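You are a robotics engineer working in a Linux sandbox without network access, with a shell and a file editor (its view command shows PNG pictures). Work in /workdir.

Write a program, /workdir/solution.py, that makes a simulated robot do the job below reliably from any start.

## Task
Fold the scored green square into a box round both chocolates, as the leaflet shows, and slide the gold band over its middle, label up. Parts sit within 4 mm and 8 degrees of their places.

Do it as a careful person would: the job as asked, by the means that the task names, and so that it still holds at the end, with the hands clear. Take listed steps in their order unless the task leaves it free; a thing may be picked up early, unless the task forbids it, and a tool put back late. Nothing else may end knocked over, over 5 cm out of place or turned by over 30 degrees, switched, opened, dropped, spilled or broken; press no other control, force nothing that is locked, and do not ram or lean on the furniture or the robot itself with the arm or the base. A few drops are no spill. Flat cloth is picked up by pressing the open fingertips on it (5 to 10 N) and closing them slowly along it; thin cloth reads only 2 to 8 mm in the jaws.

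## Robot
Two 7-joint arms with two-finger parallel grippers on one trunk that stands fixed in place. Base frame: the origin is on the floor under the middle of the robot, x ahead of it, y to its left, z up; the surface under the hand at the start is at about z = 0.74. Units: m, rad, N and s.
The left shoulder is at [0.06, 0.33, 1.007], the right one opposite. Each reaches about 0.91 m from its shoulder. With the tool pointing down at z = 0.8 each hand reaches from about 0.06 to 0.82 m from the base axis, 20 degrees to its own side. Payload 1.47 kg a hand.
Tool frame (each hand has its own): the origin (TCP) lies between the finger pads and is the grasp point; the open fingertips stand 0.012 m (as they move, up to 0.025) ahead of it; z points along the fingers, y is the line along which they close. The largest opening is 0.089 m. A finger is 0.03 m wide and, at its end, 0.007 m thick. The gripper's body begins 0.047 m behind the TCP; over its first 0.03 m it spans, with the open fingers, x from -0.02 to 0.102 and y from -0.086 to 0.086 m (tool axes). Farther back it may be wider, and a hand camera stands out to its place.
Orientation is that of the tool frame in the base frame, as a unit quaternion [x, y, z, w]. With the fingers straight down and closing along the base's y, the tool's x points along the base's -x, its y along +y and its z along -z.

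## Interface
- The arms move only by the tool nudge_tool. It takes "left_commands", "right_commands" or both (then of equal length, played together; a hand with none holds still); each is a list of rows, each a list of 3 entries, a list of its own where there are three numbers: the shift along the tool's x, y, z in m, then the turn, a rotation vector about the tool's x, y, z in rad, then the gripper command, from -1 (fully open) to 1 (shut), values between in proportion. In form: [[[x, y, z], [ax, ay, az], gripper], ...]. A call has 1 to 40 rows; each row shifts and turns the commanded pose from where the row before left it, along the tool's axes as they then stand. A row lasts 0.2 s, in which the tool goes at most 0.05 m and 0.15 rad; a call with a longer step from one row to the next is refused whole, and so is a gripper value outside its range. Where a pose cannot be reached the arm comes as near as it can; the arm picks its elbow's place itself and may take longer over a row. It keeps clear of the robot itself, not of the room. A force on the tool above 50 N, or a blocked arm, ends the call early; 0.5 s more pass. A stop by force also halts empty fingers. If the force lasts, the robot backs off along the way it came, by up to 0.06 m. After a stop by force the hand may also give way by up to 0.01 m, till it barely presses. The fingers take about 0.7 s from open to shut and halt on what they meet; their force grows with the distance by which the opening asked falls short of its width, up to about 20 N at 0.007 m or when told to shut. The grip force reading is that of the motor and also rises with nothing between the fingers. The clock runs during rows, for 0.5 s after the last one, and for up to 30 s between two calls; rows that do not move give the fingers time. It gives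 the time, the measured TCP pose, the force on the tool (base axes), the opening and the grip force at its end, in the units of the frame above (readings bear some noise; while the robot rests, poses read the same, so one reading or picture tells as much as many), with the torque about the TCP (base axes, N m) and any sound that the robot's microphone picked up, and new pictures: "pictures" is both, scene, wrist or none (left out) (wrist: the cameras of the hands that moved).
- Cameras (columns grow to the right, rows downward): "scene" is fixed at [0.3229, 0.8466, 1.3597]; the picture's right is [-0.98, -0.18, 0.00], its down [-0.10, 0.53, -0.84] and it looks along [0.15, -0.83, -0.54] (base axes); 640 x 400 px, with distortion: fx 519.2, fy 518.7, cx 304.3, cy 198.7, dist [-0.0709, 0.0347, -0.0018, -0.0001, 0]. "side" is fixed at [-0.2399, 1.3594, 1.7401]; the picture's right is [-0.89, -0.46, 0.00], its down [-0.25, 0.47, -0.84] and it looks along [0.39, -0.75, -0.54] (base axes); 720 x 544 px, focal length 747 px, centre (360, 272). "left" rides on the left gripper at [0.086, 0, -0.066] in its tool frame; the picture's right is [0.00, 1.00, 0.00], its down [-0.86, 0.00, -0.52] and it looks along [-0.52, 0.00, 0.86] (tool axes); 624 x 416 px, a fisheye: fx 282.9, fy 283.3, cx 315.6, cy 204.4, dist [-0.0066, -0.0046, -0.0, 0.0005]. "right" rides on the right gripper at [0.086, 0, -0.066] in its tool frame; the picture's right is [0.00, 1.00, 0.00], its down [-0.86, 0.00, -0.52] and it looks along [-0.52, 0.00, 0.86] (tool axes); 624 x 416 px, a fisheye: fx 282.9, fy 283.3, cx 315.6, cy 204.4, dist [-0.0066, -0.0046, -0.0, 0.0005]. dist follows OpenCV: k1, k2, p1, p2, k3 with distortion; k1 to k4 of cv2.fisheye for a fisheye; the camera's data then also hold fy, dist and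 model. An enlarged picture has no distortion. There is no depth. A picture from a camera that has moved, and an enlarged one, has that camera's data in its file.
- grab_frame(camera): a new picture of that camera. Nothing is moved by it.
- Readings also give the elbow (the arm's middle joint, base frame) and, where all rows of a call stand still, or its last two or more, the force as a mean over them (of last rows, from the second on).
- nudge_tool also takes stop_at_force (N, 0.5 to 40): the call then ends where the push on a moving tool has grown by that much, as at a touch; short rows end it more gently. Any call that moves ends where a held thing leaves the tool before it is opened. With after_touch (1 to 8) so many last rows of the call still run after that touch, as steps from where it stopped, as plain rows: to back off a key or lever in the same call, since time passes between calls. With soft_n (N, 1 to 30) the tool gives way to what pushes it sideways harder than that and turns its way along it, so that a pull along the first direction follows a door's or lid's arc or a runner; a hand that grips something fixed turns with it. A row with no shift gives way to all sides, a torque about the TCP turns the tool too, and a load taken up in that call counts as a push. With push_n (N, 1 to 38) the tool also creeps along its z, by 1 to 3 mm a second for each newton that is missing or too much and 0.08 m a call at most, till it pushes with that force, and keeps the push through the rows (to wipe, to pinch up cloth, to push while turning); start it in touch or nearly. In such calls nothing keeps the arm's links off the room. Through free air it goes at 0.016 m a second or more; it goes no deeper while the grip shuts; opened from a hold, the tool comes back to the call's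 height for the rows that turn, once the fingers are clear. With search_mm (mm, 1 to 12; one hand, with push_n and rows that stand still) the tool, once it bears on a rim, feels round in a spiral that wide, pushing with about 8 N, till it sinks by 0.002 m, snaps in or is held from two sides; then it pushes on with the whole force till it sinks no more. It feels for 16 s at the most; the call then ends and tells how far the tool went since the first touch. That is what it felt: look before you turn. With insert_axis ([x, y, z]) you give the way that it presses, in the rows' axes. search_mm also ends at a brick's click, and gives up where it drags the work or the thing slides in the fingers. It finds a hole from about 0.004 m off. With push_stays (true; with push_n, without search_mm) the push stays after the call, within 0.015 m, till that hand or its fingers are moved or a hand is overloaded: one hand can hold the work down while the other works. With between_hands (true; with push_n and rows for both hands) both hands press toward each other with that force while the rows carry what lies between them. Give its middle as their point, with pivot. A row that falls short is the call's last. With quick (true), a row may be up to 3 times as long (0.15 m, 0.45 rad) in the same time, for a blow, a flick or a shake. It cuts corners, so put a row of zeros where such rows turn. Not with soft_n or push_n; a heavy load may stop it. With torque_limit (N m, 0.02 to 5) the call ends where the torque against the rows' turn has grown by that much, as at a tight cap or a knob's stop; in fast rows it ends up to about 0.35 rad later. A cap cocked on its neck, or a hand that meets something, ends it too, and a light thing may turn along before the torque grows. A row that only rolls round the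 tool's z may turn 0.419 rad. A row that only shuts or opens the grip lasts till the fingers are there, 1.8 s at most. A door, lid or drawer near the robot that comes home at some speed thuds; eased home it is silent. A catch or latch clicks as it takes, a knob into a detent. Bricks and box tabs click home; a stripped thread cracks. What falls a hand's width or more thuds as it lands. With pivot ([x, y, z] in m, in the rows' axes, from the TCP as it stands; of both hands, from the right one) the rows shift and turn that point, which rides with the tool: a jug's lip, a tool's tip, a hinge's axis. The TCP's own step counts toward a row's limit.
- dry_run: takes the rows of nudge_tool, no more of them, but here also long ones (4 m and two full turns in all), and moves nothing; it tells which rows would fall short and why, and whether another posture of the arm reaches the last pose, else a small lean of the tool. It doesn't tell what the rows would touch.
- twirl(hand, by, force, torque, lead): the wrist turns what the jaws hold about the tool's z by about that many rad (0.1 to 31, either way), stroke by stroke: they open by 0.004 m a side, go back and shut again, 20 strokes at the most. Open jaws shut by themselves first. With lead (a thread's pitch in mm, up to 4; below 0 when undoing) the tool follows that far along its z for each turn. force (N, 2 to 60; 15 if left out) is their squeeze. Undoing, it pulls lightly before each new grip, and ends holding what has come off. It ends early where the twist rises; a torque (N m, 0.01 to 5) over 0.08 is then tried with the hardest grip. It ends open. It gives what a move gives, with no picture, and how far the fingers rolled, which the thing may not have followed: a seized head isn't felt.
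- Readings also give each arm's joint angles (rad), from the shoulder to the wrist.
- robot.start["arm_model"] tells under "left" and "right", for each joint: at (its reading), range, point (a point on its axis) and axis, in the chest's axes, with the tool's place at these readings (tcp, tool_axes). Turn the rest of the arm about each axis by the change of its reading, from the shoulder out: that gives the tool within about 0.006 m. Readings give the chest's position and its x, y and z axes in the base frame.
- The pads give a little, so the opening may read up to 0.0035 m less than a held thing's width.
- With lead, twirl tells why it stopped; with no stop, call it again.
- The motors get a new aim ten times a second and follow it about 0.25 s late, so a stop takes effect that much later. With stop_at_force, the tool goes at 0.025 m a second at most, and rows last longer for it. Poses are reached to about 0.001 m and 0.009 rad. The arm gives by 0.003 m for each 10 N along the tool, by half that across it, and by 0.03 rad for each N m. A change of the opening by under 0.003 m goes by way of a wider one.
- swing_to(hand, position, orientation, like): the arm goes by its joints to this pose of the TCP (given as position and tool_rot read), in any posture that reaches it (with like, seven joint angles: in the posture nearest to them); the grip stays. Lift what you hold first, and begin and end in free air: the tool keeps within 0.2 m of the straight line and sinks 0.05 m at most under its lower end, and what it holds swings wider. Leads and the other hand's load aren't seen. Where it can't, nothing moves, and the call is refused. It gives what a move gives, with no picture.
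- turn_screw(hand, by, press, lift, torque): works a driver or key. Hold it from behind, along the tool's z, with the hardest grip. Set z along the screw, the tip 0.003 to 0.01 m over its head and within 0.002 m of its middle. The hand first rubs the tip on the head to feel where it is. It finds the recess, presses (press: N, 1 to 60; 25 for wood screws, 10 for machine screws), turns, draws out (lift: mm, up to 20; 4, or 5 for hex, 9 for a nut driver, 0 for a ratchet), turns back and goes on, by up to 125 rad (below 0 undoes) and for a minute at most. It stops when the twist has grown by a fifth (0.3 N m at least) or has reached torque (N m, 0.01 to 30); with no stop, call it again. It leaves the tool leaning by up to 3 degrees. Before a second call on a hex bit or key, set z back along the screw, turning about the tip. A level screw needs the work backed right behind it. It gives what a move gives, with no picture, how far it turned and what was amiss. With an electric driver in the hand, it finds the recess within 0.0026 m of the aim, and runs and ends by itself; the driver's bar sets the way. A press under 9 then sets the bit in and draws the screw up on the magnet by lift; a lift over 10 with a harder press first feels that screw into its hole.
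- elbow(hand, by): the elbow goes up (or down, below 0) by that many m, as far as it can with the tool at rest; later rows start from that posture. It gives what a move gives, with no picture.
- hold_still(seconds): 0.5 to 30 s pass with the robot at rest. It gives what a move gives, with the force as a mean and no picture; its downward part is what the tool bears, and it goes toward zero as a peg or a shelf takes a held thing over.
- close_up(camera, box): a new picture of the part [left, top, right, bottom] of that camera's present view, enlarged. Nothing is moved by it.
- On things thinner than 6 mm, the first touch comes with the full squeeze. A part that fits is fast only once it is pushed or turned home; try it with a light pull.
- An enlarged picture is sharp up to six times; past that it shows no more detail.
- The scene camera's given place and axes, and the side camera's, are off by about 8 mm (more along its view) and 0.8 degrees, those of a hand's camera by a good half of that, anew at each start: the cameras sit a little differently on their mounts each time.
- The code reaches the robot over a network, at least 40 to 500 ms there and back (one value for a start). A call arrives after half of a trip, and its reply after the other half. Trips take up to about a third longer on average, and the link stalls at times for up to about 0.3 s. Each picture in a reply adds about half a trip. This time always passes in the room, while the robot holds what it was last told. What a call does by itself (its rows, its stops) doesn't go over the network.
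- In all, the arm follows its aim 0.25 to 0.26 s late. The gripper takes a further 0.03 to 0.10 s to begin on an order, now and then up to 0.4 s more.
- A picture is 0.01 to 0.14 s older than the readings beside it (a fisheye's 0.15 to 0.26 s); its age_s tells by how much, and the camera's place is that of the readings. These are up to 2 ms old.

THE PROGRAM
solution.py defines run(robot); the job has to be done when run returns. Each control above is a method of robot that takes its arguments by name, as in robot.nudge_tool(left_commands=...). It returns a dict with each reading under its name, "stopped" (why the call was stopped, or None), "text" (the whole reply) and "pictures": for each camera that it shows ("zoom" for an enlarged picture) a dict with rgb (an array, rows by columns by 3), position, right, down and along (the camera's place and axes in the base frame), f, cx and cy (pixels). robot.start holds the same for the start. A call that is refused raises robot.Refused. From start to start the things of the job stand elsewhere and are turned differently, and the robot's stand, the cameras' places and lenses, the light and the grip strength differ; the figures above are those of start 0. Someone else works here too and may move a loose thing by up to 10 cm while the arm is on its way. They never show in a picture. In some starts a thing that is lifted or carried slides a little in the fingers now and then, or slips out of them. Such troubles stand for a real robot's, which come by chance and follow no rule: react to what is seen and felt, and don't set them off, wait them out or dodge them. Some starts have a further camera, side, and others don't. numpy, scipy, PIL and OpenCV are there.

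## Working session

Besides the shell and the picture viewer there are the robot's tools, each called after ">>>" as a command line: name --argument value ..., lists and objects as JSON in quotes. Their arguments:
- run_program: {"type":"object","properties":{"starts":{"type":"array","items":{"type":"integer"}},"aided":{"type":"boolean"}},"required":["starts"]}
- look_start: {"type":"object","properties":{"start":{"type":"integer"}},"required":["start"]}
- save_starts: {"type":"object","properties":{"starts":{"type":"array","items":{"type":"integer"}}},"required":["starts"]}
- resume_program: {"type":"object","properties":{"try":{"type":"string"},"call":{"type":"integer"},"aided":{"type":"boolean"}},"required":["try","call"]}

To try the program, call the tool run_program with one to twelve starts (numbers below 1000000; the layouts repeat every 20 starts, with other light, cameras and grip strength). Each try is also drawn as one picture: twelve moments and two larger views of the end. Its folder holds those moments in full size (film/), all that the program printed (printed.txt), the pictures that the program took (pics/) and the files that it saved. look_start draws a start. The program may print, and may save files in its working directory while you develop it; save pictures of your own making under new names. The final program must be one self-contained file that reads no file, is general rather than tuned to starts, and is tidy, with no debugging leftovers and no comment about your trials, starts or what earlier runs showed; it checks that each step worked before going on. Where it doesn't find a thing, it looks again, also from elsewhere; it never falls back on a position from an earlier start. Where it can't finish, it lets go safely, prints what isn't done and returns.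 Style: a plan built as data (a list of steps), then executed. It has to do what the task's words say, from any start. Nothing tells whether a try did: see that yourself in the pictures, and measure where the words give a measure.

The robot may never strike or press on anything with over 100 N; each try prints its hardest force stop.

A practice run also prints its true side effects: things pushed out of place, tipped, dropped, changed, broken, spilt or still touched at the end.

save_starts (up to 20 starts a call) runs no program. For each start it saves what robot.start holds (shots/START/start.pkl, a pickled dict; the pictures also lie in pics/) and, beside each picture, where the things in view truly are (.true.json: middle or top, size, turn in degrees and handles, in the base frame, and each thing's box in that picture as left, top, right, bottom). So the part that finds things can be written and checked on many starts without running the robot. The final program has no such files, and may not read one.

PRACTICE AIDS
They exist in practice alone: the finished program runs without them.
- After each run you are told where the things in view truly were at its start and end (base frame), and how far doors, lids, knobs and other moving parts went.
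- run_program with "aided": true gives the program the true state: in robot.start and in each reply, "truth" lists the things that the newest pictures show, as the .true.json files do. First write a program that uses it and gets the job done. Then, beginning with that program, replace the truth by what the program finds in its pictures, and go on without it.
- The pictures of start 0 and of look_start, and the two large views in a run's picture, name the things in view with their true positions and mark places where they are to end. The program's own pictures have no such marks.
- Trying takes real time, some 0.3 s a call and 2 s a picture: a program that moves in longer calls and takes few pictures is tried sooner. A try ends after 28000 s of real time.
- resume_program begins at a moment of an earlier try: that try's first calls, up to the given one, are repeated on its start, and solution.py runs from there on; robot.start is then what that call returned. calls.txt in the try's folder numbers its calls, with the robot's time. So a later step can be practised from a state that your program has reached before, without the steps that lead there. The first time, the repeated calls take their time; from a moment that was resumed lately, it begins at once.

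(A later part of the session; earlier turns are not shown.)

View /workdir/runs/039_start39/film.png

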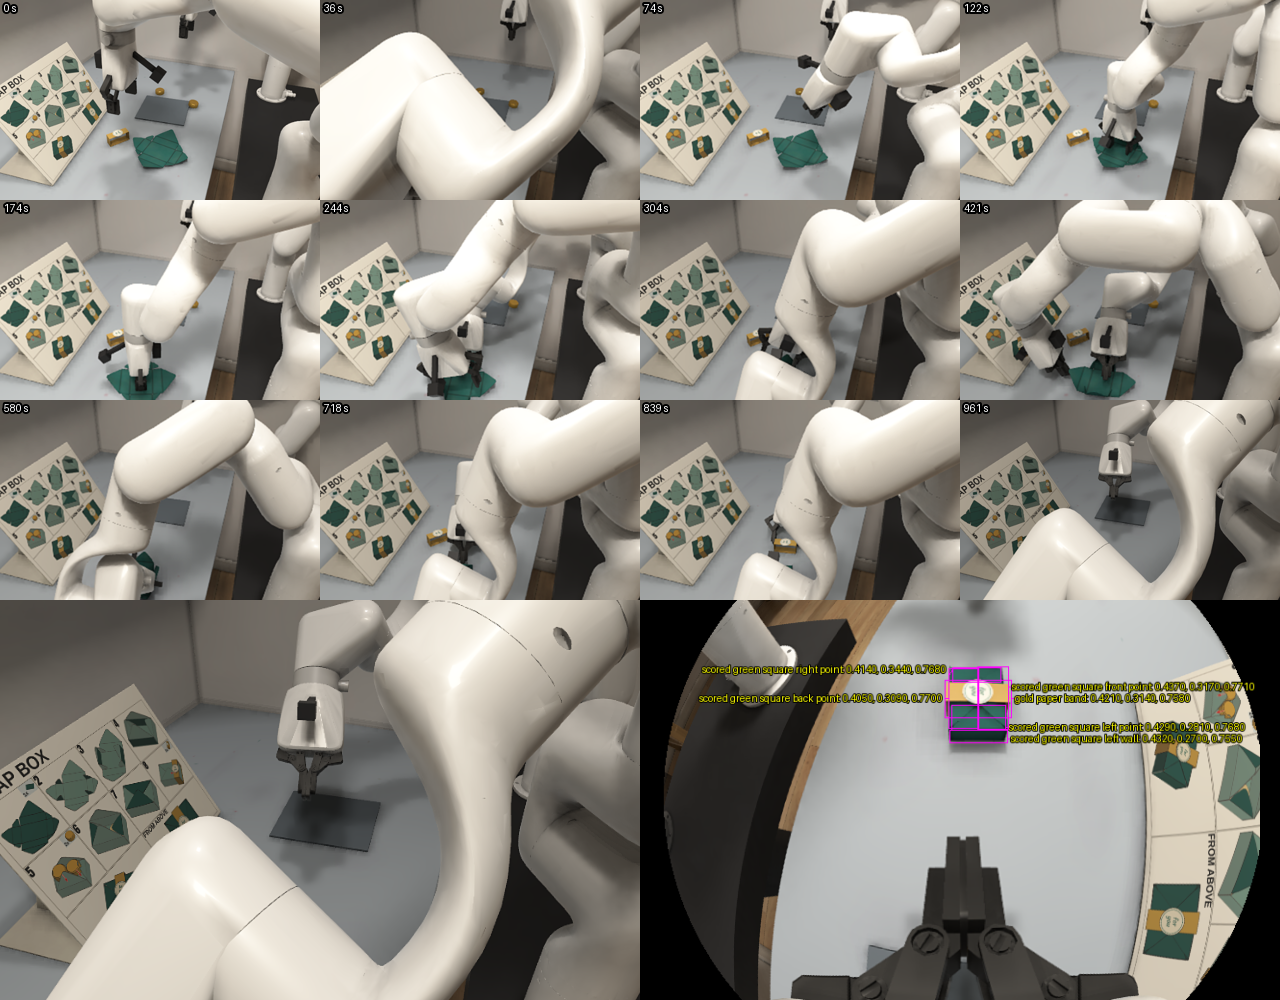

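>>> run_program --starts '[50,51,52,53,54,55,56,57,58,59]'

```text
start 50: the program ran to its end; ended at 1161 s after 556 calls; force stops 0; side effects: none; picture: runs/041_start50/film.png
truly, at the start (base frame, m): scored green square middle [0.433, 0.111, 0.741], turned -177.0 degrees; gold paper band middle [0.516, -0.155, 0.762], turned 131.0 degrees; round chocolate middle [0.535, -0.05, 0.749], turned 43.0 degrees; round chocolate middle [0.439, -0.081, 0.752], turned 15.0 degrees; swap trimmings board middle [0.41, -0.189, 0.743], turned -81.0 degrees; scored green square front point middle [0.429, 0.184, 0.751], turned to 16.0 degrees (shut 86.0, open 0.0); scored green square front wall middle [0.431, 0.156, 0.743], turned to 9.0 degrees (shut 90.0, open 0.0); scored green square left front tab middle [0.486, 0.152, 0.746], turned to 22.0 degrees (shut 90.0, open 0.0); scored green square right front tab middle [0.376, 0.146, 0.746], turned to 22.0 degrees (shut 90.0, open 0.0); scored green square left point middle [0.514, 0.115, 0.749], turned to 16.0 degrees (shut 90.0, open 0.0); scored green square left wall middle [0.491, 0.114, 0.743], turned to 8.9 degrees (shut 90.0, open 0.0); scored green square right point middle [0.352, 0.106, 0.749], turned to 16.0 degrees (shut 90.0, open 0.0); scored green square right wall middle [0.375, 0.108, 0.743], turned to 8.9 degrees (shut 90.0, open 0.0); scored green square left back tab middle [0.491, 0.075, 0.746], turned to 22.0 degrees (shut 90.0, open 0.0); scored green square back wall middle [0.436, 0.065, 0.743], turned to 9.0 degrees (shut 90.0, open 0.0); scored green square back point middle [0.437, 0.038, 0.751], turned to 16.0 degrees (shut 90.0, open 0.0)
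truly, at the end (base frame, m): scored green square middle [0.414, 0.308, 0.742], turned 105.0 degrees; gold paper band middle [0.414, 0.309, 0.758], turned 105.0 degrees; round chocolate middle [0.407, 0.328, 0.751], turned 27.0 degrees; scored green square right point middle [0.406, 0.34, 0.768], turned to 85.2 degrees (shut 90.0, open 0.0); scored green square right wall middle [0.402, 0.351, 0.755], turned to 92.5 degrees (shut 90.0, open 0.0); scored green square left point middle [0.423, 0.275, 0.768], turned to 88.6 degrees (shut 90.0, open 0.0); scored green square left wall middle [0.426, 0.265, 0.755], turned to 89.1 degrees (shut 90.0, open 0.0); scored green square right front tab middle [0.434, 0.351, 0.752], turned to 89.7 degrees (shut 90.0, open 0.0); scored green square left back tab middle [0.394, 0.265, 0.753], turned to 89.8 degrees (shut 90.0, open 0.0); scored green square right back tab middle [0.375, 0.335, 0.752], turned to 89.7 degrees (shut 90.0, open 0.0); scored green square left front tab middle [0.453, 0.281, 0.753], turned to 89.8 degrees (shut 90.0, open 0.0); scored green square front point middle [0.43, 0.312, 0.771], turned to 82.9 degrees (shut 86.0, open 0.0); scored green square back point middle [0.398, 0.304, 0.77], turned to 87.5 degrees (shut 90.0, open 0.0); scored green square front wall middle [0.445, 0.316, 0.755], turned to 91.0 degrees (shut 90.0, open 0.0); scored green square back wall middle [0.383, 0.3, 0.755], turned to 91.0 degrees (shut 90.0, open 0.0); swap box leaflet middle [0.727, 0.064, 0.873], turned -82.0 degrees
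truly, parts that move: scored green square front point turns from 86 (shut) to 0 (open) degrees: 16 at the start, 1.7 to 87.9 on the way, 82.9 at the end; scored green square front wall turns from 90 (shut) to 0 (open) degrees: 9 at the start, 2.3 to 128.1 on the way, 91 at the end; scored green square left front tab turns from 90 (shut) to 0 (open) degrees: 22 at the start, 22 to 138.2 on the way, 89.8 at the end; scored green square right front tab turns from 90 (shut) to 0 (open) degrees: 22 at the start, 22 to 138.1 on the way, 89.7 at the end; scored green square left point turns from 90 (shut) to 0 (open) degrees: 16 at the start, 16 to 109.3 on the way, 88.6 at the end; scored green square left wall turns from 90 (shut) to 0 (open) degrees: 8.9 at the start, 3.9 to 96.3 on the way, 89.1 at the end; scored green square right point turns from 90 (shut) to 0 (open) degrees: 16 at the start, 16 to 109.7 on the way, 85.2 at the end; scored green square right wall turns from 90 (shut) to 0 (open) degrees: 8.9 at the start, 3.5 to 96.1 on the way, 92.5 at the end
The box is folded round both chocolates, with the band on its middle.

start 51: the program ran to its end; ended at 933 s after 539 calls; force stops 0; side effects: none; picture: runs/041_start51/film.png
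truly, at the start (base frame, m): scored green square middle [0.445, 0.076, 0.741], turned -134.0 degrees; gold paper band middle [0.377, -0.285, 0.758], turned -92.0 degrees; round chocolate middle [0.65, -0.193, 0.749], turned -162.0 degrees; round chocolate middle [0.47, -0.103, 0.755], turned -80.0 degrees; scored green square front point middle [0.392, 0.127, 0.751], turned to 16.0 degrees (shut 86.0, open 0.0); scored green square left point middle [0.501, 0.135, 0.749], turned to 16.0 degrees (shut 90.0, open 0.0); scored green square left front tab middle [0.455, 0.143, 0.746], turned to 22.0 degrees (shut 90.0, open 0.0); scored green square left wall middle [0.485, 0.118, 0.743], turned to 8.9 degrees (shut 90.0, open 0.0); scored green square front wall middle [0.412, 0.108, 0.743], turned to 9.0 degrees (shut 90.0, open 0.0); scored green square left back tab middle [0.511, 0.089, 0.746], turned to 22.0 degrees (shut 90.0, open 0.0); scored green square back point middle [0.497, 0.026, 0.751], turned to 16.0 degrees (shut 90.0, open 0.0); scored green square back wall middle [0.477, 0.045, 0.743], turned to 9.0 degrees (shut 90.0, open 0.0); scored green square right front tab middle [0.378, 0.064, 0.746], turned to 22.0 degrees (shut 90.0, open 0.0); scored green square right wall middle [0.404, 0.035, 0.743], turned to 8.9 degrees (shut 90.0, open 0.0); scored green square right back tab middle [0.434, 0.01, 0.746], turned to 22.0 degrees (shut 90.0, open 0.0); scored green square right point middle [0.388, 0.018, 0.749], turned to 16.0 degrees (shut 90.0, open 0.0)
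truly, at the end (base frame, m): scored green square middle [0.42, 0.308, 0.742], turned -77.0 degrees; gold paper band middle [0.42, 0.309, 0.758], turned -78.0 degrees; round chocolate middle [0.422, 0.285, 0.751], turned -92.0 degrees; round chocolate middle [0.416, 0.324, 0.751], turned -98.0 degrees; scored green square left point middle [0.412, 0.34, 0.768], turned to 87.5 degrees (shut 90.0, open 0.0); scored green square left wall middle [0.41, 0.352, 0.755], turned to 90.1 degrees (shut 90.0, open 0.0); scored green square right point middle [0.427, 0.276, 0.768], turned to 85.7 degrees (shut 90.0, open 0.0); scored green square right wall middle [0.43, 0.264, 0.755], turned to 92.0 degrees (shut 90.0, open 0.0); scored green square left back tab middle [0.441, 0.35, 0.753], turned to 89.9 degrees (shut 90.0, open 0.0); scored green square right front tab middle [0.398, 0.266, 0.752], turned to 89.8 degrees (shut 90.0, open 0.0); scored green square right back tab middle [0.457, 0.28, 0.752], turned to 89.8 degrees (shut 90.0, open 0.0); scored green square back point middle [0.436, 0.311, 0.771], turned to 82.9 degrees (shut 90.0, open 0.0); scored green square front point middle [0.404, 0.304, 0.77], turned to 87.4 degrees (shut 86.0, open 0.0); scored green square back wall middle [0.451, 0.315, 0.755], turned to 91.0 degrees (shut 90.0, open 0.0); scored green square front wall middle [0.389, 0.301, 0.755], turned to 91.0 degrees (shut 90.0, open 0.0); swap trimmings board middle [0.495, -0.13, 0.743], turned -87.0 degrees
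truly, parts that move: scored green square front point turns from 86 (shut) to 0 (open) degrees: 16 at the start, -14.9 to 90.6 on the way, 87.4 at the end; scored green square left point turns from 90 (shut) to 0 (open) degrees: 16 at the start, 16 to 109.9 on the way, 87.5 at the end; scored green square left front tab turns from 90 (shut) to 0 (open) degrees: 22 at the start, 22 to 147.7 on the way, 89.9 at the end; scored green square left wall turns from 90 (shut) to 0 (open) degrees: 8.9 at the start, 4.1 to 96.1 on the way, 90.1 at the end; scored green square front wall turns from 90 (shut) to 0 (open) degrees: 9 at the start, 2 to 137 on the way, 91 at the end; scored green square left back tab turns from 90 (shut) to 0 (open) degrees: 22 at the start, 22 to 146.3 on the way, 89.9 at the end; scored green square back point turns from 90 (shut) to 0 (open) degrees: 16 at the start, -9.3 to 87.8 on the way, 82.9 at the end; scored green square back wall turns from 90 (shut) to 0 (open) degrees: 9 at the start, 2.4 to 134.6 on the way, 91 at the end
The box is folded round both chocolates, with the band on its middle.

start 52: the program ran to its end; ended at 1076 s after 552 calls; force stops 0; side effects: none; picture: runs/041_start52/film.png
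truly, at the start (base frame, m): scored green square middle [0.469, 0.272, 0.741], turned 178.0 degrees; gold paper band middle [0.385, 0.052, 0.763], turned 134.0 degrees; round chocolate middle [0.397, -0.116, 0.755], turned -151.0 degrees; round chocolate middle [0.509, 0.139, 0.749], turned -58.0 degrees; scored green square right point middle [0.388, 0.275, 0.749], turned to 16.0 degrees (shut 90.0, open 0.0); scored green square right front tab middle [0.415, 0.312, 0.746], turned to 22.0 degrees (shut 90.0, open 0.0); scored green square front point middle [0.472, 0.344, 0.751], turned to 16.0 degrees (shut 86.0, open 0.0); scored green square right wall middle [0.411, 0.274, 0.743], turned to 8.9 degrees (shut 90.0, open 0.0); scored green square front wall middle [0.471, 0.317, 0.743], turned to 9.0 degrees (shut 90.0, open 0.0); scored green square right back tab middle [0.412, 0.235, 0.746], turned to 22.0 degrees (shut 90.0, open 0.0); scored green square back point middle [0.466, 0.199, 0.751], turned to 16.0 degrees (shut 90.0, open 0.0); scored green square back wall middle [0.467, 0.226, 0.743], turned to 9.0 degrees (shut 90.0, open 0.0); scored green square left front tab middle [0.526, 0.308, 0.746], turned to 22.0 degrees (shut 90.0, open 0.0); scored green square left wall middle [0.527, 0.269, 0.743], turned to 8.9 degrees (shut 90.0, open 0.0); scored green square left point middle [0.55, 0.269, 0.749], turned to 16.0 degrees (shut 90.0, open 0.0); scored green square left back tab middle [0.523, 0.231, 0.746], turned to 22.0 degrees (shut 90.0, open 0.0)
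truly, at the end (base frame, m): scored green square middle [0.416, 0.307, 0.742], turned 104.0 degrees; gold paper band middle [0.415, 0.309, 0.758], turned 104.0 degrees; round chocolate middle [0.409, 0.328, 0.751], turned -74.0 degrees; scored green square right point middle [0.408, 0.339, 0.768], turned to 86.4 degrees (shut 90.0, open 0.0); scored green square right wall middle [0.405, 0.351, 0.755], turned to 91.3 degrees (shut 90.0, open 0.0); scored green square left point middle [0.424, 0.274, 0.768], turned to 88.3 degrees (shut 90.0, open 0.0); scored green square left wall middle [0.426, 0.263, 0.755], turned to 89.5 degrees (shut 90.0, open 0.0); scored green square right front tab middle [0.437, 0.349, 0.752], turned to 89.8 degrees (shut 90.0, open 0.0); scored green square left back tab middle [0.395, 0.265, 0.753], turned to 89.9 degrees (shut 90.0, open 0.0); scored green square right back tab middle [0.378, 0.335, 0.752], turned to 89.8 degrees (shut 90.0, open 0.0); scored green square left front tab middle [0.454, 0.279, 0.753], turned to 89.8 degrees (shut 90.0, open 0.0); scored green square front point middle [0.432, 0.311, 0.771], turned to 82.9 degrees (shut 86.0, open 0.0); scored green square back point middle [0.4, 0.303, 0.77], turned to 87.5 degrees (shut 90.0, open 0.0); swap trimmings board middle [0.425, -0.05, 0.743], turned -96.0 degrees; scored green square front wall middle [0.447, 0.315, 0.755], turned to 91.0 degrees (shut 90.0, open 0.0); scored green square back wall middle [0.385, 0.3, 0.755], turned to 91.0 degrees (shut 90.0, open 0.0)
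truly, parts that move: scored green square right point turns from 90 (shut) to 0 (open) degrees: 16 at the start, 16 to 110.2 on the way, 86.4 at the end; scored green square right front tab turns from 90 (shut) to 0 (open) degrees: 22 at the start, 22 to 144.2 on the way, 89.8 at the end; scored green square front point turns from 86 (shut) to 0 (open) degrees: 16 at the start, -9.9 to 87.9 on the way, 82.9 at the end; scored green square right wall turns from 90 (shut) to 0 (open) degrees: 8.9 at the start, 0 to 96.1 on the way, 91.3 at the end; scored green square front wall turns from 90 (shut) to 0 (open) degrees: 9 at the start, 2 to 133 on the way, 91 at the end; scored green square right back tab turns from 90 (shut) to 0 (open) degrees: 22 at the start, 22 to 145.6 on the way, 89.8 at the end; scored green square back point turns from 90 (shut) to 0 (open) degrees: 16 at the start, -11.9 to 90.8 on the way, 87.5 at the end; scored green square back wall turns from 90 (shut) to 0 (open) degrees: 9 at the start, 1.9 to 135.1 on the way, 91 at the end
The box is folded round both chocolates, with the band on its middle.

start 53: the program ran to its end; ended at 1059 s after 566 calls; force stops 0; side effects: none; picture: runs/041_start53/film.png
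truly, at the start (base frame, m): scored green square middle [0.463, 0.179, 0.741], turned 149.0 degrees; gold paper band middle [0.353, -0.153, 0.764], turned -105.0 degrees; round chocolate middle [0.315, -0.039, 0.755], turned -152.0 degrees; round chocolate middle [0.277, 0.148, 0.749], turned 179.0 degrees; swap trimmings board middle [0.396, -0.1, 0.743], turned -89.0 degrees; scored green square front point middle [0.5, 0.242, 0.751], turned to 16.0 degrees (shut 86.0, open 0.0); scored green square right front tab middle [0.435, 0.241, 0.746], turned to 22.0 degrees (shut 90.0, open 0.0); scored green square front wall middle [0.486, 0.219, 0.743], turned to 9.0 degrees (shut 90.0, open 0.0); scored green square right point middle [0.393, 0.221, 0.749], turned to 16.0 degrees (shut 90.0, open 0.0); scored green square right wall middle [0.413, 0.209, 0.743], turned to 8.9 degrees (shut 90.0, open 0.0); scored green square left front tab middle [0.53, 0.184, 0.746], turned to 22.0 degrees (shut 90.0, open 0.0); scored green square back point middle [0.425, 0.117, 0.751], turned to 16.0 degrees (shut 90.0, open 0.0); scored green square left back tab middle [0.491, 0.118, 0.746], turned to 22.0 degrees (shut 90.0, open 0.0); scored green square right back tab middle [0.396, 0.175, 0.746], turned to 22.0 degrees (shut 90.0, open 0.0); scored green square left wall middle [0.513, 0.15, 0.743], turned to 8.9 degrees (shut 90.0, open 0.0); scored green square left point middle [0.533, 0.138, 0.749], turned to 16.0 degrees (shut 90.0, open 0.0)
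truly, at the end (base frame, m): scored green square middle [0.422, 0.31, 0.742], turned 102.0 degrees; gold paper band middle [0.423, 0.31, 0.758], turned -78.0 degrees; round chocolate middle [0.425, 0.288, 0.751], turned -145.0 degrees; round chocolate middle [0.419, 0.332, 0.751], turned -157.0 degrees; scored green square right point middle [0.416, 0.342, 0.768], turned to 85.3 degrees (shut 90.0, open 0.0); scored green square right wall middle [0.413, 0.354, 0.755], turned to 92.3 degrees (shut 90.0, open 0.0); scored green square left point middle [0.429, 0.278, 0.768], turned to 86.4 degrees (shut 90.0, open 0.0); scored green square left wall middle [0.431, 0.267, 0.755], turned to 91.3 degrees (shut 90.0, open 0.0); scored green square right back tab middle [0.385, 0.339, 0.752], turned to 89.9 degrees (shut 90.0, open 0.0); scored green square right front tab middle [0.445, 0.352, 0.752], turned to 89.8 degrees (shut 90.0, open 0.0); scored green square left back tab middle [0.4, 0.269, 0.752], turned to 89.9 degrees (shut 90.0, open 0.0); scored green square left front tab middle [0.459, 0.281, 0.752], turned to 89.8 degrees (shut 90.0, open 0.0); scored green square front point middle [0.438, 0.314, 0.771], turned to 82.9 degrees (shut 86.0, open 0.0); scored green square back point middle [0.406, 0.307, 0.77], turned to 87.4 degrees (shut 90.0, open 0.0); scored green square back wall middle [0.391, 0.304, 0.755], turned to 91.0 degrees (shut 90.0, open 0.0); scored green square front wall middle [0.453, 0.317, 0.755], turned to 91.0 degrees (shut 90.0, open 0.0)
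truly, parts that move: scored green square front point turns from 86 (shut) to 0 (open) degrees: 16 at the start, -2 to 87.7 on the way, 82.9 at the end; scored green square right front tab turns from 90 (shut) to 0 (open) degrees: 22 at the start, 22 to 140.8 on the way, 89.8 at the end; scored green square front wall turns from 90 (shut) to 0 (open) degrees: 9 at the start, 0.1 to 130.6 on the way, 91 at the end; scored green square right point turns from 90 (shut) to 0 (open) degrees: 16 at the start, 16 to 107.2 on the way, 85.3 at the end; scored green square right wall turns from 90 (shut) to 0 (open) degrees: 8.9 at the start, 0 to 96.5 on the way, 92.3 at the end; scored green square left front tab turns from 90 (shut) to 0 (open) degrees: 22 at the start, 22 to 140.7 on the way, 89.8 at the end; scored green square back point turns from 90 (shut) to 0 (open) degrees: 16 at the start, -10.9 to 90.3 on the way, 87.4 at the end; scored green square left back tab turns from 90 (shut) to 0 (open) degrees: 22 at the start, 22 to 145.5 on the way, 89.9 at the end
slide the band on: the fingers missed the band
The box is folded round both chocolates, with the band on its middle.

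start 54: the program ran to its end; ended at 1028 s after 609 calls; force stops 0; side effects: none; picture: runs/041_start54/film.png
truly, at the start (base frame, m): scored green square middle [0.368, 0.345, 0.741], turned 88.0 degrees; gold paper band middle [0.52, 0.029, 0.761], turned -110.0 degrees; round chocolate middle [0.407, 0.2, 0.749], turned -81.0 degrees; round chocolate middle [0.475, 0.206, 0.749], turned -50.0 degrees; swap trimmings board middle [0.387, -0.002, 0.743], turned -102.0 degrees; scored green square right point middle [0.371, 0.426, 0.749], turned to 16.0 degrees (shut 90.0, open 0.0); scored green square right front tab middle [0.408, 0.399, 0.746], turned to 22.0 degrees (shut 90.0, open 0.0); scored green square right wall middle [0.37, 0.402, 0.743], turned to 8.9 degrees (shut 90.0, open 0.0); scored green square right back tab middle [0.331, 0.401, 0.746], turned to 22.0 degrees (shut 90.0, open 0.0); scored green square front point middle [0.441, 0.342, 0.751], turned to 16.0 degrees (shut 86.0, open 0.0); scored green square back point middle [0.295, 0.347, 0.751], turned to 16.0 degrees (shut 90.0, open 0.0); scored green square front wall middle [0.414, 0.343, 0.743], turned to 9.0 degrees (shut 90.0, open 0.0); scored green square back wall middle [0.322, 0.346, 0.743], turned to 9.0 degrees (shut 90.0, open 0.0); scored green square left point middle [0.365, 0.264, 0.749], turned to 16.0 degrees (shut 90.0, open 0.0); scored green square left front tab middle [0.405, 0.288, 0.746], turned to 22.0 degrees (shut 90.0, open 0.0); scored green square left back tab middle [0.328, 0.291, 0.746], turned to 22.0 degrees (shut 90.0, open 0.0)
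truly, at the end (base frame, m): scored green square middle [0.415, 0.313, 0.742], turned 103.0 degrees; gold paper band middle [0.413, 0.314, 0.758], turned -78.0 degrees; round chocolate middle [0.42, 0.291, 0.751], turned -43.0 degrees; round chocolate middle [0.41, 0.333, 0.751], turned 22.0 degrees; scored green square right point middle [0.407, 0.345, 0.768], turned to 85.2 degrees (shut 90.0, open 0.0); scored green square right wall middle [0.405, 0.357, 0.755], turned to 92.4 degrees (shut 90.0, open 0.0); swap trimmings board middle [0.387, -0.002, 0.743], turned -102.0 degrees; scored green square right front tab middle [0.436, 0.355, 0.752], turned to 89.6 degrees (shut 90.0, open 0.0); scored green square left point middle [0.423, 0.28, 0.768], turned to 88.6 degrees (shut 90.0, open 0.0); scored green square left wall middle [0.425, 0.269, 0.755], turned to 89.1 degrees (shut 90.0, open 0.0); scored green square right back tab middle [0.377, 0.341, 0.752], turned to 89.8 degrees (shut 90.0, open 0.0); scored green square left back tab middle [0.394, 0.271, 0.753], turned to 89.9 degrees (shut 90.0, open 0.0); scored green square left front tab middle [0.453, 0.285, 0.753], turned to 89.6 degrees (shut 90.0, open 0.0); scored green square front point middle [0.431, 0.317, 0.771], turned to 82.9 degrees (shut 86.0, open 0.0); scored green square back point middle [0.399, 0.31, 0.77], turned to 87.4 degrees (shut 90.0, open 0.0); scored green square front wall middle [0.446, 0.321, 0.755], turned to 90.9 degrees (shut 90.0, open 0.0)
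truly, parts that move: scored green square right point turns from 90 (shut) to 0 (open) degrees: 16 at the start, 16 to 110.9 on the way, 85.2 at the end; scored green square right front tab turns from 90 (shut) to 0 (open) degrees: 22 at the start, 22 to 134.8 on the way, 89.6 at the end; scored green square right wall turns from 90 (shut) to 0 (open) degrees: 8.9 at the start, 4.7 to 96.1 on the way, 92.4 at the end; scored green square right back tab turns from 90 (shut) to 0 (open) degrees: 22 at the start, 22 to 146.1 on the way, 89.8 at the end; scored green square front point turns from 86 (shut) to 0 (open) degrees: 16 at the start, 11.4 to 87.8 on the way, 82.9 at the end; scored green square back point turns from 90 (shut) to 0 (open) degrees: 16 at the start, -8.5 to 90.5 on the way, 87.4 at the end; scored green square front wall turns from 90 (shut) to 0 (open) degrees: 9 at the start, 1.9 to 124.4 on the way, 90.9 at the end; scored green square back wall turns from 90 (shut) to 0 (open) degrees: 9 at the start, 2.1 to 135.2 on the way, 91 at the end
centre the band: the band does not stay on the middle of the box
The box is folded round both chocolates, with the band on its middle.

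start 55: the program ran to its end; ended at 963 s after 540 calls; force stops 0; side effects: none; picture: runs/041_start55/film.png
truly, at the start (base frame, m): scored green square middle [0.519, 0.09, 0.741], turned 100.0 degrees; gold paper band middle [0.389, -0.268, 0.762], turned -34.0 degrees; round chocolate middle [0.611, -0.074, 0.749], turned 80.0 degrees; round chocolate middle [0.422, -0.119, 0.755], turned 102.0 degrees; scored green square right back tab middle [0.471, 0.138, 0.746], turned to 22.0 degrees (shut 90.0, open 0.0); scored green square right point middle [0.505, 0.17, 0.749], turned to 16.0 degrees (shut 90.0, open 0.0); scored green square back point middle [0.447, 0.077, 0.751], turned to 16.0 degrees (shut 90.0, open 0.0); scored green square right wall middle [0.509, 0.147, 0.743], turned to 8.9 degrees (shut 90.0, open 0.0); scored green square back wall middle [0.474, 0.082, 0.743], turned to 9.0 degrees (shut 90.0, open 0.0); swap trimmings board middle [0.494, -0.173, 0.743], turned -88.0 degrees; scored green square right front tab middle [0.547, 0.152, 0.746], turned to 22.0 degrees (shut 90.0, open 0.0); scored green square left back tab middle [0.491, 0.029, 0.746], turned to 22.0 degrees (shut 90.0, open 0.0); scored green square front wall middle [0.564, 0.099, 0.743], turned to 9.0 degrees (shut 90.0, open 0.0); scored green square front point middle [0.591, 0.103, 0.751], turned to 16.0 degrees (shut 86.0, open 0.0); scored green square left wall middle [0.53, 0.033, 0.743], turned to 8.9 degrees (shut 90.0, open 0.0); scored green square left point middle [0.534, 0.011, 0.749], turned to 16.0 degrees (shut 90.0, open 0.0)
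truly, at the end (base frame, m): scored green square middle [0.419, 0.307, 0.742], turned 102.0 degrees; gold paper band middle [0.419, 0.308, 0.758], turned -80.0 degrees; round chocolate middle [0.414, 0.329, 0.751], turned 37.0 degrees; round chocolate middle [0.423, 0.285, 0.751], turned 124.0 degrees; scored green square right point middle [0.412, 0.339, 0.768], turned to 85.7 degrees (shut 90.0, open 0.0); scored green square right wall middle [0.41, 0.351, 0.755], turned to 91.9 degrees (shut 90.0, open 0.0); scored green square left point middle [0.425, 0.274, 0.768], turned to 88.4 degrees (shut 90.0, open 0.0); scored green square left wall middle [0.428, 0.263, 0.755], turned to 89.3 degrees (shut 90.0, open 0.0); scored green square right front tab middle [0.441, 0.348, 0.752], turned to 89.7 degrees (shut 90.0, open 0.0); scored green square right back tab middle [0.382, 0.336, 0.752], turned to 89.7 degrees (shut 90.0, open 0.0); scored green square left back tab middle [0.396, 0.265, 0.753], turned to 89.9 degrees (shut 90.0, open 0.0); scored green square left front tab middle [0.456, 0.278, 0.753], turned to 89.9 degrees (shut 90.0, open 0.0); scored green square front point middle [0.435, 0.31, 0.771], turned to 82.9 degrees (shut 86.0, open 0.0); scored green square back point middle [0.403, 0.304, 0.77], turned to 87.5 degrees (shut 90.0, open 0.0); scored green square front wall middle [0.45, 0.313, 0.755], turned to 91.0 degrees (shut 90.0, open 0.0); scored green square back wall middle [0.388, 0.301, 0.755], turned to 91.0 degrees (shut 90.0, open 0.0)
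truly, parts that move: scored green square right back tab turns from 90 (shut) to 0 (open) degrees: 22 at the start, 22 to 144.1 on the way, 89.7 at the end; scored green square right point turns from 90 (shut) to 0 (open) degrees: 16 at the start, 16 to 110.1 on the way, 85.7 at the end; scored green square back point turns from 90 (shut) to 0 (open) degrees: 16 at the start, -7.7 to 90.2 on the way, 87.5 at the end; scored green square right wall turns from 90 (shut) to 0 (open) degrees: 8.9 at the start, 0 to 96.1 on the way, 91.9 at the end; scored green square back wall turns from 90 (shut) to 0 (open) degrees: 9 at the start, 3.3 to 134.1 on the way, 91 at the end; scored green square right front tab turns from 90 (shut) to 0 (open) degrees: 22 at the start, 22 to 145.7 on the way, 89.7 at the end; scored green square left back tab turns from 90 (shut) to 0 (open) degrees: 22 at the start, 22 to 144.1 on the way, 89.9 at the end; scored green square front wall turns from 90 (shut) to 0 (open) degrees: 9 at the start, 3.7 to 134.6 on the way, 91 at the end
The box is folded round both chocolates, with the band on its middle.

start 56: the program ran to its end; ended at 1172 s after 570 calls; force stops 0; side effects: none; picture: runs/041_start56/film.png
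truly, at the start (base frame, m): scored green square middle [0.475, 0.127, 0.741], turned -151.0 degrees; gold paper band middle [0.256, 0.077, 0.758], turned 168.0 degrees; round chocolate middle [0.368, 0.045, 0.749], turned -170.0 degrees; round chocolate middle [0.537, -0.163, 0.749], turned -140.0 degrees; swap trimmings board middle [0.396, -0.14, 0.743], turned -87.0 degrees; scored green square front point middle [0.439, 0.191, 0.751], turned to 16.0 degrees (shut 86.0, open 0.0); scored green square front wall middle [0.453, 0.167, 0.743], turned to 9.0 degrees (shut 90.0, open 0.0); scored green square right front tab middle [0.408, 0.134, 0.746], turned to 22.0 degrees (shut 90.0, open 0.0); scored green square left front tab middle [0.504, 0.188, 0.746], turned to 22.0 degrees (shut 90.0, open 0.0); scored green square right point middle [0.404, 0.088, 0.749], turned to 16.0 degrees (shut 90.0, open 0.0); scored green square right wall middle [0.425, 0.099, 0.743], turned to 8.9 degrees (shut 90.0, open 0.0); scored green square left wall middle [0.526, 0.156, 0.743], turned to 8.9 degrees (shut 90.0, open 0.0); scored green square left point middle [0.546, 0.167, 0.749], turned to 16.0 degrees (shut 90.0, open 0.0); scored green square right back tab middle [0.446, 0.067, 0.746], turned to 22.0 degrees (shut 90.0, open 0.0); scored green square back wall middle [0.497, 0.087, 0.743], turned to 9.0 degrees (shut 90.0, open 0.0); scored green square left back tab middle [0.542, 0.121, 0.746], turned to 22.0 degrees (shut 90.0, open 0.0)
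truly, at the end (base frame, m): scored green square middle [0.416, 0.308, 0.742], turned -80.0 degrees; gold paper band middle [0.417, 0.308, 0.758], turned 101.0 degrees; round chocolate middle [0.414, 0.328, 0.751], turned -158.0 degrees; round chocolate middle [0.419, 0.285, 0.751], turned -120.0 degrees; scored green square left point middle [0.41, 0.34, 0.768], turned to 86.6 degrees (shut 90.0, open 0.0); scored green square left wall middle [0.408, 0.352, 0.755], turned to 91.0 degrees (shut 90.0, open 0.0); scored green square right point middle [0.422, 0.274, 0.768], turned to 89.1 degrees (shut 90.0, open 0.0); scored green square right wall middle [0.424, 0.263, 0.755], turned to 88.6 degrees (shut 90.0, open 0.0); scored green square left front tab middle [0.379, 0.337, 0.752], turned to 89.9 degrees (shut 90.0, open 0.0); scored green square left back tab middle [0.439, 0.348, 0.752], turned to 89.7 degrees (shut 90.0, open 0.0); scored green square right front tab middle [0.393, 0.266, 0.753], turned to 90.0 degrees (shut 90.0, open 0.0); scored green square right back tab middle [0.452, 0.277, 0.753], turned to 89.7 degrees (shut 90.0, open 0.0); scored green square back point middle [0.432, 0.311, 0.771], turned to 82.9 degrees (shut 90.0, open 0.0); scored green square front point middle [0.4, 0.305, 0.77], turned to 87.4 degrees (shut 86.0, open 0.0); scored green square front wall middle [0.385, 0.302, 0.755], turned to 91.0 degrees (shut 90.0, open 0.0); scored green square back wall middle [0.447, 0.313, 0.755], turned to 91.0 degrees (shut 90.0, open 0.0)
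truly, parts that move: scored green square front point turns from 86 (shut) to 0 (open) degrees: 16 at the start, -10.7 to 89.5 on the way, 87.4 at the end; scored green square front wall turns from 90 (shut) to 0 (open) degrees: 9 at the start, 0 to 135.9 on the way, 91 at the end; scored green square right front tab turns from 90 (shut) to 0 (open) degrees: 22 at the start, 22 to 147.1 on the way, 90 at the end; scored green square left front tab turns from 90 (shut) to 0 (open) degrees: 22 at the start, 22 to 146.9 on the way, 89.9 at the end; scored green square right point turns from 90 (shut) to 0 (open) degrees: 16 at the start, 16 to 110.8 on the way, 89.1 at the end; scored green square right wall turns from 90 (shut) to 0 (open) degrees: 8.9 at the start, 4.7 to 96.6 on the way, 88.6 at the end; scored green square left wall turns from 90 (shut) to 0 (open) degrees: 8.9 at the start, 3.8 to 96.2 on the way, 91 at the end; scored green square left point turns from 90 (shut) to 0 (open) degrees: 16 at the start, 16 to 111.1 on the way, 86.6 at the end
The box is folded round both chocolates, with the band on its middle.

start 57: the program ran to its end; ended at 874 s after 511 calls; force stops 0; side effects: none; picture: runs/041_start57/film.png
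truly, at the start (base frame, m): scored green square middle [0.362, 0.199, 0.741], turned 77.0 degrees; gold paper band middle [0.472, -0.246, 0.758], turned 6.0 degrees; round chocolate middle [0.464, -0.087, 0.755], turned -8.0 degrees; round chocolate middle [0.337, -0.197, 0.753], turned 91.0 degrees; scored green square front point middle [0.433, 0.183, 0.751], turned to 16.0 degrees (shut 86.0, open 0.0); scored green square left front tab middle [0.387, 0.137, 0.746], turned to 22.0 degrees (shut 90.0, open 0.0); scored green square left point middle [0.343, 0.12, 0.749], turned to 16.0 degrees (shut 90.0, open 0.0); scored green square front wall middle [0.406, 0.189, 0.743], turned to 9.0 degrees (shut 90.0, open 0.0); scored green square left wall middle [0.349, 0.143, 0.743], turned to 8.9 degrees (shut 90.0, open 0.0); scored green square right front tab middle [0.412, 0.244, 0.746], turned to 22.0 degrees (shut 90.0, open 0.0); swap trimmings board middle [0.392, -0.089, 0.743], turned -77.0 degrees; scored green square left back tab middle [0.312, 0.154, 0.746], turned to 22.0 degrees (shut 90.0, open 0.0); swap box leaflet middle [0.696, 0.165, 0.873], turned -94.0 degrees; scored green square right wall middle [0.375, 0.256, 0.743], turned to 8.9 degrees (shut 90.0, open 0.0); scored green square back wall middle [0.317, 0.21, 0.743], turned to 9.0 degrees (shut 90.0, open 0.0); scored green square right point middle [0.38, 0.278, 0.749], turned to 16.0 degrees (shut 90.0, open 0.0)
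truly, at the end (base frame, m): scored green square middle [0.422, 0.308, 0.742], turned 102.0 degrees; gold paper band middle [0.42, 0.309, 0.758], turned 101.0 degrees; round chocolate middle [0.416, 0.329, 0.751], turned -24.0 degrees; round chocolate middle [0.425, 0.286, 0.751], turned 113.0 degrees; scored green square right point middle [0.415, 0.34, 0.768], turned to 86.1 degrees (shut 90.0, open 0.0); scored green square left point middle [0.429, 0.275, 0.768], turned to 87.6 degrees (shut 90.0, open 0.0); scored green square right wall middle [0.412, 0.352, 0.755], turned to 91.6 degrees (shut 90.0, open 0.0); scored green square left wall middle [0.431, 0.264, 0.755], turned to 90.1 degrees (shut 90.0, open 0.0); scored green square left back tab middle [0.4, 0.267, 0.753], turned to 89.9 degrees (shut 90.0, open 0.0); scored green square right front tab middle [0.444, 0.35, 0.752], turned to 89.6 degrees (shut 90.0, open 0.0); scored green square right back tab middle [0.384, 0.337, 0.752], turned to 89.8 degrees (shut 90.0, open 0.0); scored green square left front tab middle [0.459, 0.279, 0.753], turned to 89.6 degrees (shut 90.0, open 0.0); scored green square front point middle [0.438, 0.312, 0.771], turned to 82.9 degrees (shut 86.0, open 0.0); scored green square back point middle [0.406, 0.305, 0.77], turned to 87.5 degrees (shut 90.0, open 0.0); scored green square back wall middle [0.391, 0.302, 0.755], turned to 91.0 degrees (shut 90.0, open 0.0); scored green square front wall middle [0.453, 0.315, 0.755], turned to 90.9 degrees (shut 90.0, open 0.0)
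truly, parts that move: scored green square front point turns from 86 (shut) to 0 (open) degrees: 16 at the start, 6.9 to 88.6 on the way, 82.9 at the end; scored green square left front tab turns from 90 (shut) to 0 (open) degrees: 22 at the start, 22 to 135.5 on the way, 89.6 at the end; scored green square left point turns from 90 (shut) to 0 (open) degrees: 16 at the start, 16 to 110.5 on the way, 87.6 at the end; scored green square front wall turns from 90 (shut) to 0 (open) degrees: 9 at the start, -0 to 125.3 on the way, 90.9 at the end; scored green square left wall turns from 90 (shut) to 0 (open) degrees: 8.9 at the start, 3.5 to 96.3 on the way, 90.1 at the end; scored green square right front tab turns from 90 (shut) to 0 (open) degrees: 22 at the start, 22 to 135.7 on the way, 89.6 at the end; scored green square left back tab turns from 90 (shut) to 0 (open) degrees: 22 at the start, 22 to 149.9 on the way, 89.9 at the end; scored green square right wall turns from 90 (shut) to 0 (open) degrees: 8.9 at the start, 2.6 to 96.7 on the way, 91.6 at the end
The box is folded round both chocolates, with the band on its middle.

start 58: the program ran to its end; ended at 957 s after 538 calls; force stops 0; side effects: none; picture: runs/041_start58/film.png
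truly, at the start (base frame, m): scored green square middle [0.4, 0.193, 0.741], turned 87.0 degrees; gold paper band middle [0.293, -0.147, 0.764], turned 123.0 degrees; round chocolate middle [0.322, 0.027, 0.749], turned -36.0 degrees; round chocolate middle [0.492, -0.108, 0.753], turned 76.0 degrees; scored green square front point middle [0.473, 0.189, 0.751], turned to 16.0 degrees (shut 86.0, open 0.0); scored green square left front tab middle [0.435, 0.136, 0.746], turned to 22.0 degrees (shut 90.0, open 0.0); scored green square front wall middle [0.446, 0.191, 0.743], turned to 9.0 degrees (shut 90.0, open 0.0); scored green square left point middle [0.395, 0.112, 0.749], turned to 16.0 degrees (shut 90.0, open 0.0); scored green square left wall middle [0.397, 0.135, 0.743], turned to 8.9 degrees (shut 90.0, open 0.0); scored green square right front tab middle [0.442, 0.246, 0.746], turned to 22.0 degrees (shut 90.0, open 0.0); scored green square left back tab middle [0.358, 0.14, 0.746], turned to 22.0 degrees (shut 90.0, open 0.0); scored green square back wall middle [0.355, 0.196, 0.743], turned to 9.0 degrees (shut 90.0, open 0.0); scored green square back point middle [0.327, 0.198, 0.751], turned to 16.0 degrees (shut 90.0, open 0.0); scored green square right wall middle [0.404, 0.251, 0.743], turned to 8.9 degrees (shut 90.0, open 0.0); scored green square right point middle [0.405, 0.274, 0.749], turned to 16.0 degrees (shut 90.0, open 0.0); scored green square right back tab middle [0.365, 0.251, 0.746], turned to 22.0 degrees (shut 90.0, open 0.0)
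truly, at the end (base frame, m): scored green square middle [0.421, 0.304, 0.742], turned 103.0 degrees; gold paper band middle [0.422, 0.305, 0.758], turned 103.0 degrees; round chocolate middle [0.417, 0.325, 0.751], turned -21.0 degrees; round chocolate middle [0.427, 0.282, 0.751], turned 99.0 degrees; scored green square left point middle [0.429, 0.272, 0.768], turned to 86.3 degrees (shut 90.0, open 0.0); scored green square left wall middle [0.432, 0.261, 0.755], turned to 91.4 degrees (shut 90.0, open 0.0); scored green square right point middle [0.414, 0.335, 0.768], turned to 83.3 degrees (shut 90.0, open 0.0); scored green square right wall middle [0.411, 0.347, 0.755], turned to 94.3 degrees (shut 90.0, open 0.0); scored green square left back tab middle [0.4, 0.262, 0.752], turned to 89.8 degrees (shut 90.0, open 0.0); scored green square left front tab middle [0.459, 0.276, 0.752], turned to 89.8 degrees (shut 90.0, open 0.0); scored green square right front tab middle [0.443, 0.346, 0.752], turned to 89.6 degrees (shut 90.0, open 0.0); scored green square right back tab middle [0.384, 0.331, 0.752], turned to 89.7 degrees (shut 90.0, open 0.0); scored green square back point middle [0.405, 0.3, 0.77], turned to 87.5 degrees (shut 90.0, open 0.0); scored green square front point middle [0.438, 0.308, 0.771], turned to 82.9 degrees (shut 86.0, open 0.0); scored green square back wall middle [0.391, 0.297, 0.755], turned to 91.0 degrees (shut 90.0, open 0.0); scored green square front wall middle [0.452, 0.311, 0.755], turned to 91.0 degrees (shut 90.0, open 0.0)
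truly, parts that move: scored green square front point turns from 86 (shut) to 0 (open) degrees: 16 at the start, -2.4 to 87.8 on the way, 82.9 at the end; scored green square left front tab turns from 90 (shut) to 0 (open) degrees: 22 at the start, 22 to 141.5 on the way, 89.8 at the end; scored green square front wall turns from 90 (shut) to 0 (open) degrees: 9 at the start, 1.4 to 131.3 on the way, 91 at the end; scored green square left point turns from 90 (shut) to 0 (open) degrees: 16 at the start, 16 to 111.8 on the way, 86.3 at the end; scored green square left wall turns from 90 (shut) to 0 (open) degrees: 8.9 at the start, 3.1 to 96.2 on the way, 91.4 at the end; scored green square right front tab turns from 90 (shut) to 0 (open) degrees: 22 at the start, 22 to 141.7 on the way, 89.6 at the end; scored green square left back tab turns from 90 (shut) to 0 (open) degrees: 22 at the start, 22 to 143.3 on the way, 89.8 at the end; scored green square back wall turns from 90 (shut) to 0 (open) degrees: 9 at the start, 1.4 to 133.5 on the way, 91 at the end
square the ends and check the box: the walls do not stand square
The box is folded round both chocolates, with the band on its middle.

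start 59: the program ran to its end; ended at 694 s after 366 calls; force stops 0; side effects: none; picture: runs/041_start59/film.png
truly, at the start (base frame, m): scored green square middle [0.411, 0.171, 0.741], turned 172.0 degrees; gold paper band middle [0.558, 0.17, 0.758], turned -38.0 degrees; round chocolate middle [0.366, -0.128, 0.752], turned 109.0 degrees; round chocolate middle [0.53, -0.181, 0.749], turned -172.0 degrees; scored green square front point middle [0.422, 0.243, 0.751], turned to 16.0 degrees (shut 86.0, open 0.0); swap trimmings board middle [0.471, -0.061, 0.743], turned -85.0 degrees; scored green square front wall middle [0.418, 0.216, 0.743], turned to 9.0 degrees (shut 90.0, open 0.0); scored green square left front tab middle [0.471, 0.201, 0.746], turned to 22.0 degrees (shut 90.0, open 0.0); scored green square right front tab middle [0.362, 0.217, 0.746], turned to 22.0 degrees (shut 90.0, open 0.0); scored green square left point middle [0.491, 0.159, 0.749], turned to 16.0 degrees (shut 90.0, open 0.0); scored green square right point middle [0.331, 0.182, 0.749], turned to 16.0 degrees (shut 90.0, open 0.0); scored green square left wall middle [0.468, 0.162, 0.743], turned to 8.9 degrees (shut 90.0, open 0.0); scored green square right wall middle [0.354, 0.179, 0.743], turned to 8.9 degrees (shut 90.0, open 0.0); scored green square back point middle [0.4, 0.098, 0.751], turned to 16.0 degrees (shut 90.0, open 0.0); scored green square back wall middle [0.404, 0.125, 0.743], turned to 9.0 degrees (shut 90.0, open 0.0); scored green square left back tab middle [0.46, 0.124, 0.746], turned to 22.0 degrees (shut 90.0, open 0.0)
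truly, at the end (base frame, m): scored green square middle [0.418, 0.306, 0.74], turned 103.0 degrees; gold paper band middle [0.558, 0.17, 0.758], turned -38.0 degrees; round chocolate middle [0.366, -0.128, 0.752], turned 109.0 degrees; round chocolate middle [0.424, 0.285, 0.75], turned -151.0 degrees; swap trimmings board middle [0.471, -0.061, 0.743], turned -85.0 degrees; scored green square left point middle [0.434, 0.236, 0.766], turned to 17.9 degrees (shut 90.0, open 0.0); scored green square left back tab middle [0.398, 0.252, 0.754], turned to 82.4 degrees (shut 90.0, open 0.0); scored green square left wall middle [0.43, 0.252, 0.749], turned to 39.0 degrees (shut 90.0, open 0.0); scored green square back point middle [0.376, 0.296, 0.782], turned to -1.5 degrees (shut 90.0, open 0.0); scored green square left front tab middle [0.46, 0.266, 0.754], turned to 81.8 degrees (shut 90.0, open 0.0); scored green square back wall middle [0.383, 0.298, 0.754], turned to 74.6 degrees (shut 90.0, open 0.0); scored green square front point middle [0.462, 0.316, 0.781], turned to 0.2 degrees (shut 86.0, open 0.0); scored green square front wall middle [0.453, 0.314, 0.754], turned to 72.9 degrees (shut 90.0, open 0.0)
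truly, parts that move: scored green square front point turns from 86 (shut) to 0 (open) degrees: 16 at the start, -7.1 to 21.4 on the way, 0.2 at the end; scored green square front wall turns from 90 (shut) to 0 (open) degrees: 9 at the start, 2.2 to 133.1 on the way, 72.9 at the end; scored green square left front tab turns from 90 (shut) to 0 (open) degrees: 22 at the start, 22 to 144 on the way, 81.8 at the end; scored green square right front tab turns from 90 (shut) to 0 (open) degrees: 22 at the start, 22 to 144.3 on the way, 82.6 at the end; scored green square left point turns from 90 (shut) to 0 (open) degrees: 16 at the start, 16 to 20 on the way, 17.9 at the end; scored green square right point turns from 90 (shut) to 0 (open) degrees: 16 at the start, 16 to 20 on the way, 18 at the end; scored green square left wall turns from 90 (shut) to 0 (open) degrees: 8.9 at the start, 3.7 to 94.7 on the way, 39 at the end; scored green square right wall turns from 90 (shut) to 0 (open) degrees: 8.9 at the start, 3.5 to 96 on the way, 39.7 at the end
lay in the second chocolate: the fingers met something on the way down to the chocolate
lay in the second chocolate: the fingers met something on the way down to the chocolate
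lay in the second chocolate: the left hand cannot rise
lay in the second chocolate: the left hand cannot rise
Not done: lay in the second chocolate; fold in the left short point; fold in the right short point; fold over the long points; slide the band on; centre the band; let go of the box; square the ends and check the box; take the right hand away; take the left hand away
```

```bash
cd /workdir; cmp solution.py runs/041_start59/solution.py && echo same; tail -n 45 runs/041_start59/calls.txt | cut -c1-150 | tr '\n' ';'; echo; ls runs/041_start59/pics | grep png | tail -n 24 | tr '\n' ' '; ls runs/041_start59/film
```

```text
same
321 617.6 s nudge_tool;322 620.8 s nudge_tool;323 621.8 s nudge_tool;324 626.9 s swing_to;325 627.9 s nudge_tool;326 628.9 s swing_to;327 630.3 s nudge_tool;328 631.6 s hold_still;329 631.9 s grab_frame;330 633.4 s nudge_tool;331 634.7 s hold_still;332 635.0 s grab_frame;333 636.8 s nudge_tool;334 638.0 s hold_still;335 638.2 s grab_frame;336 639.4 s nudge_tool;337 641.0 s swing_to;338 641.9 s nudge_tool;339 643.2 s hold_still;340 643.5 s grab_frame;341 645.8 s nudge_tool;342 647.1 s hold_still;343 647.3 s grab_frame;344 649.7 s nudge_tool;345 650.7 s nudge_tool;346 651.9 s swing_to;347 664.3 s nudge_tool;348 665.6 s swing_to;349 666.9 s hold_still;350 667.1 s grab_frame;351 669.5 s nudge_tool;352 670.5 s nudge_tool;353 674.1 s swing_to;354 675.3 s nudge_tool;355 676.6 s hold_still;356 676.8 s grab_frame;357 680.8 s nudge_tool;358 682.1 s hold_still;359 682.3 s grab_frame;360 686.8 s nudge_tool;361 687.7 s nudge_tool;362 688.7 s nudge_tool;363 689.6 s nudge_tool;364 690.6 s nudge_tool;365 693.7 s nudge_tool;
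258_right.png 265_right.png 271_right.png 282_right.png 288_right.png 295_left.png 306_left.png 312_left.png 322_right.png 328_right.png 331_right.png 339_right.png 345_right.png 353_left.png 362_left.png 365_left.png 375_right.png 378_right.png 381_right.png 386_left.png 389_left.png 397_left.png 403_left.png 406_left.png 00_0s.png
01_24s.png
02_61s.png
03_88s.png
04_127s.png
05_159s.png
06_214s.png
07_272s.png
08_343s.png
09_431s.png
10_563s.png
11_694s.png
```

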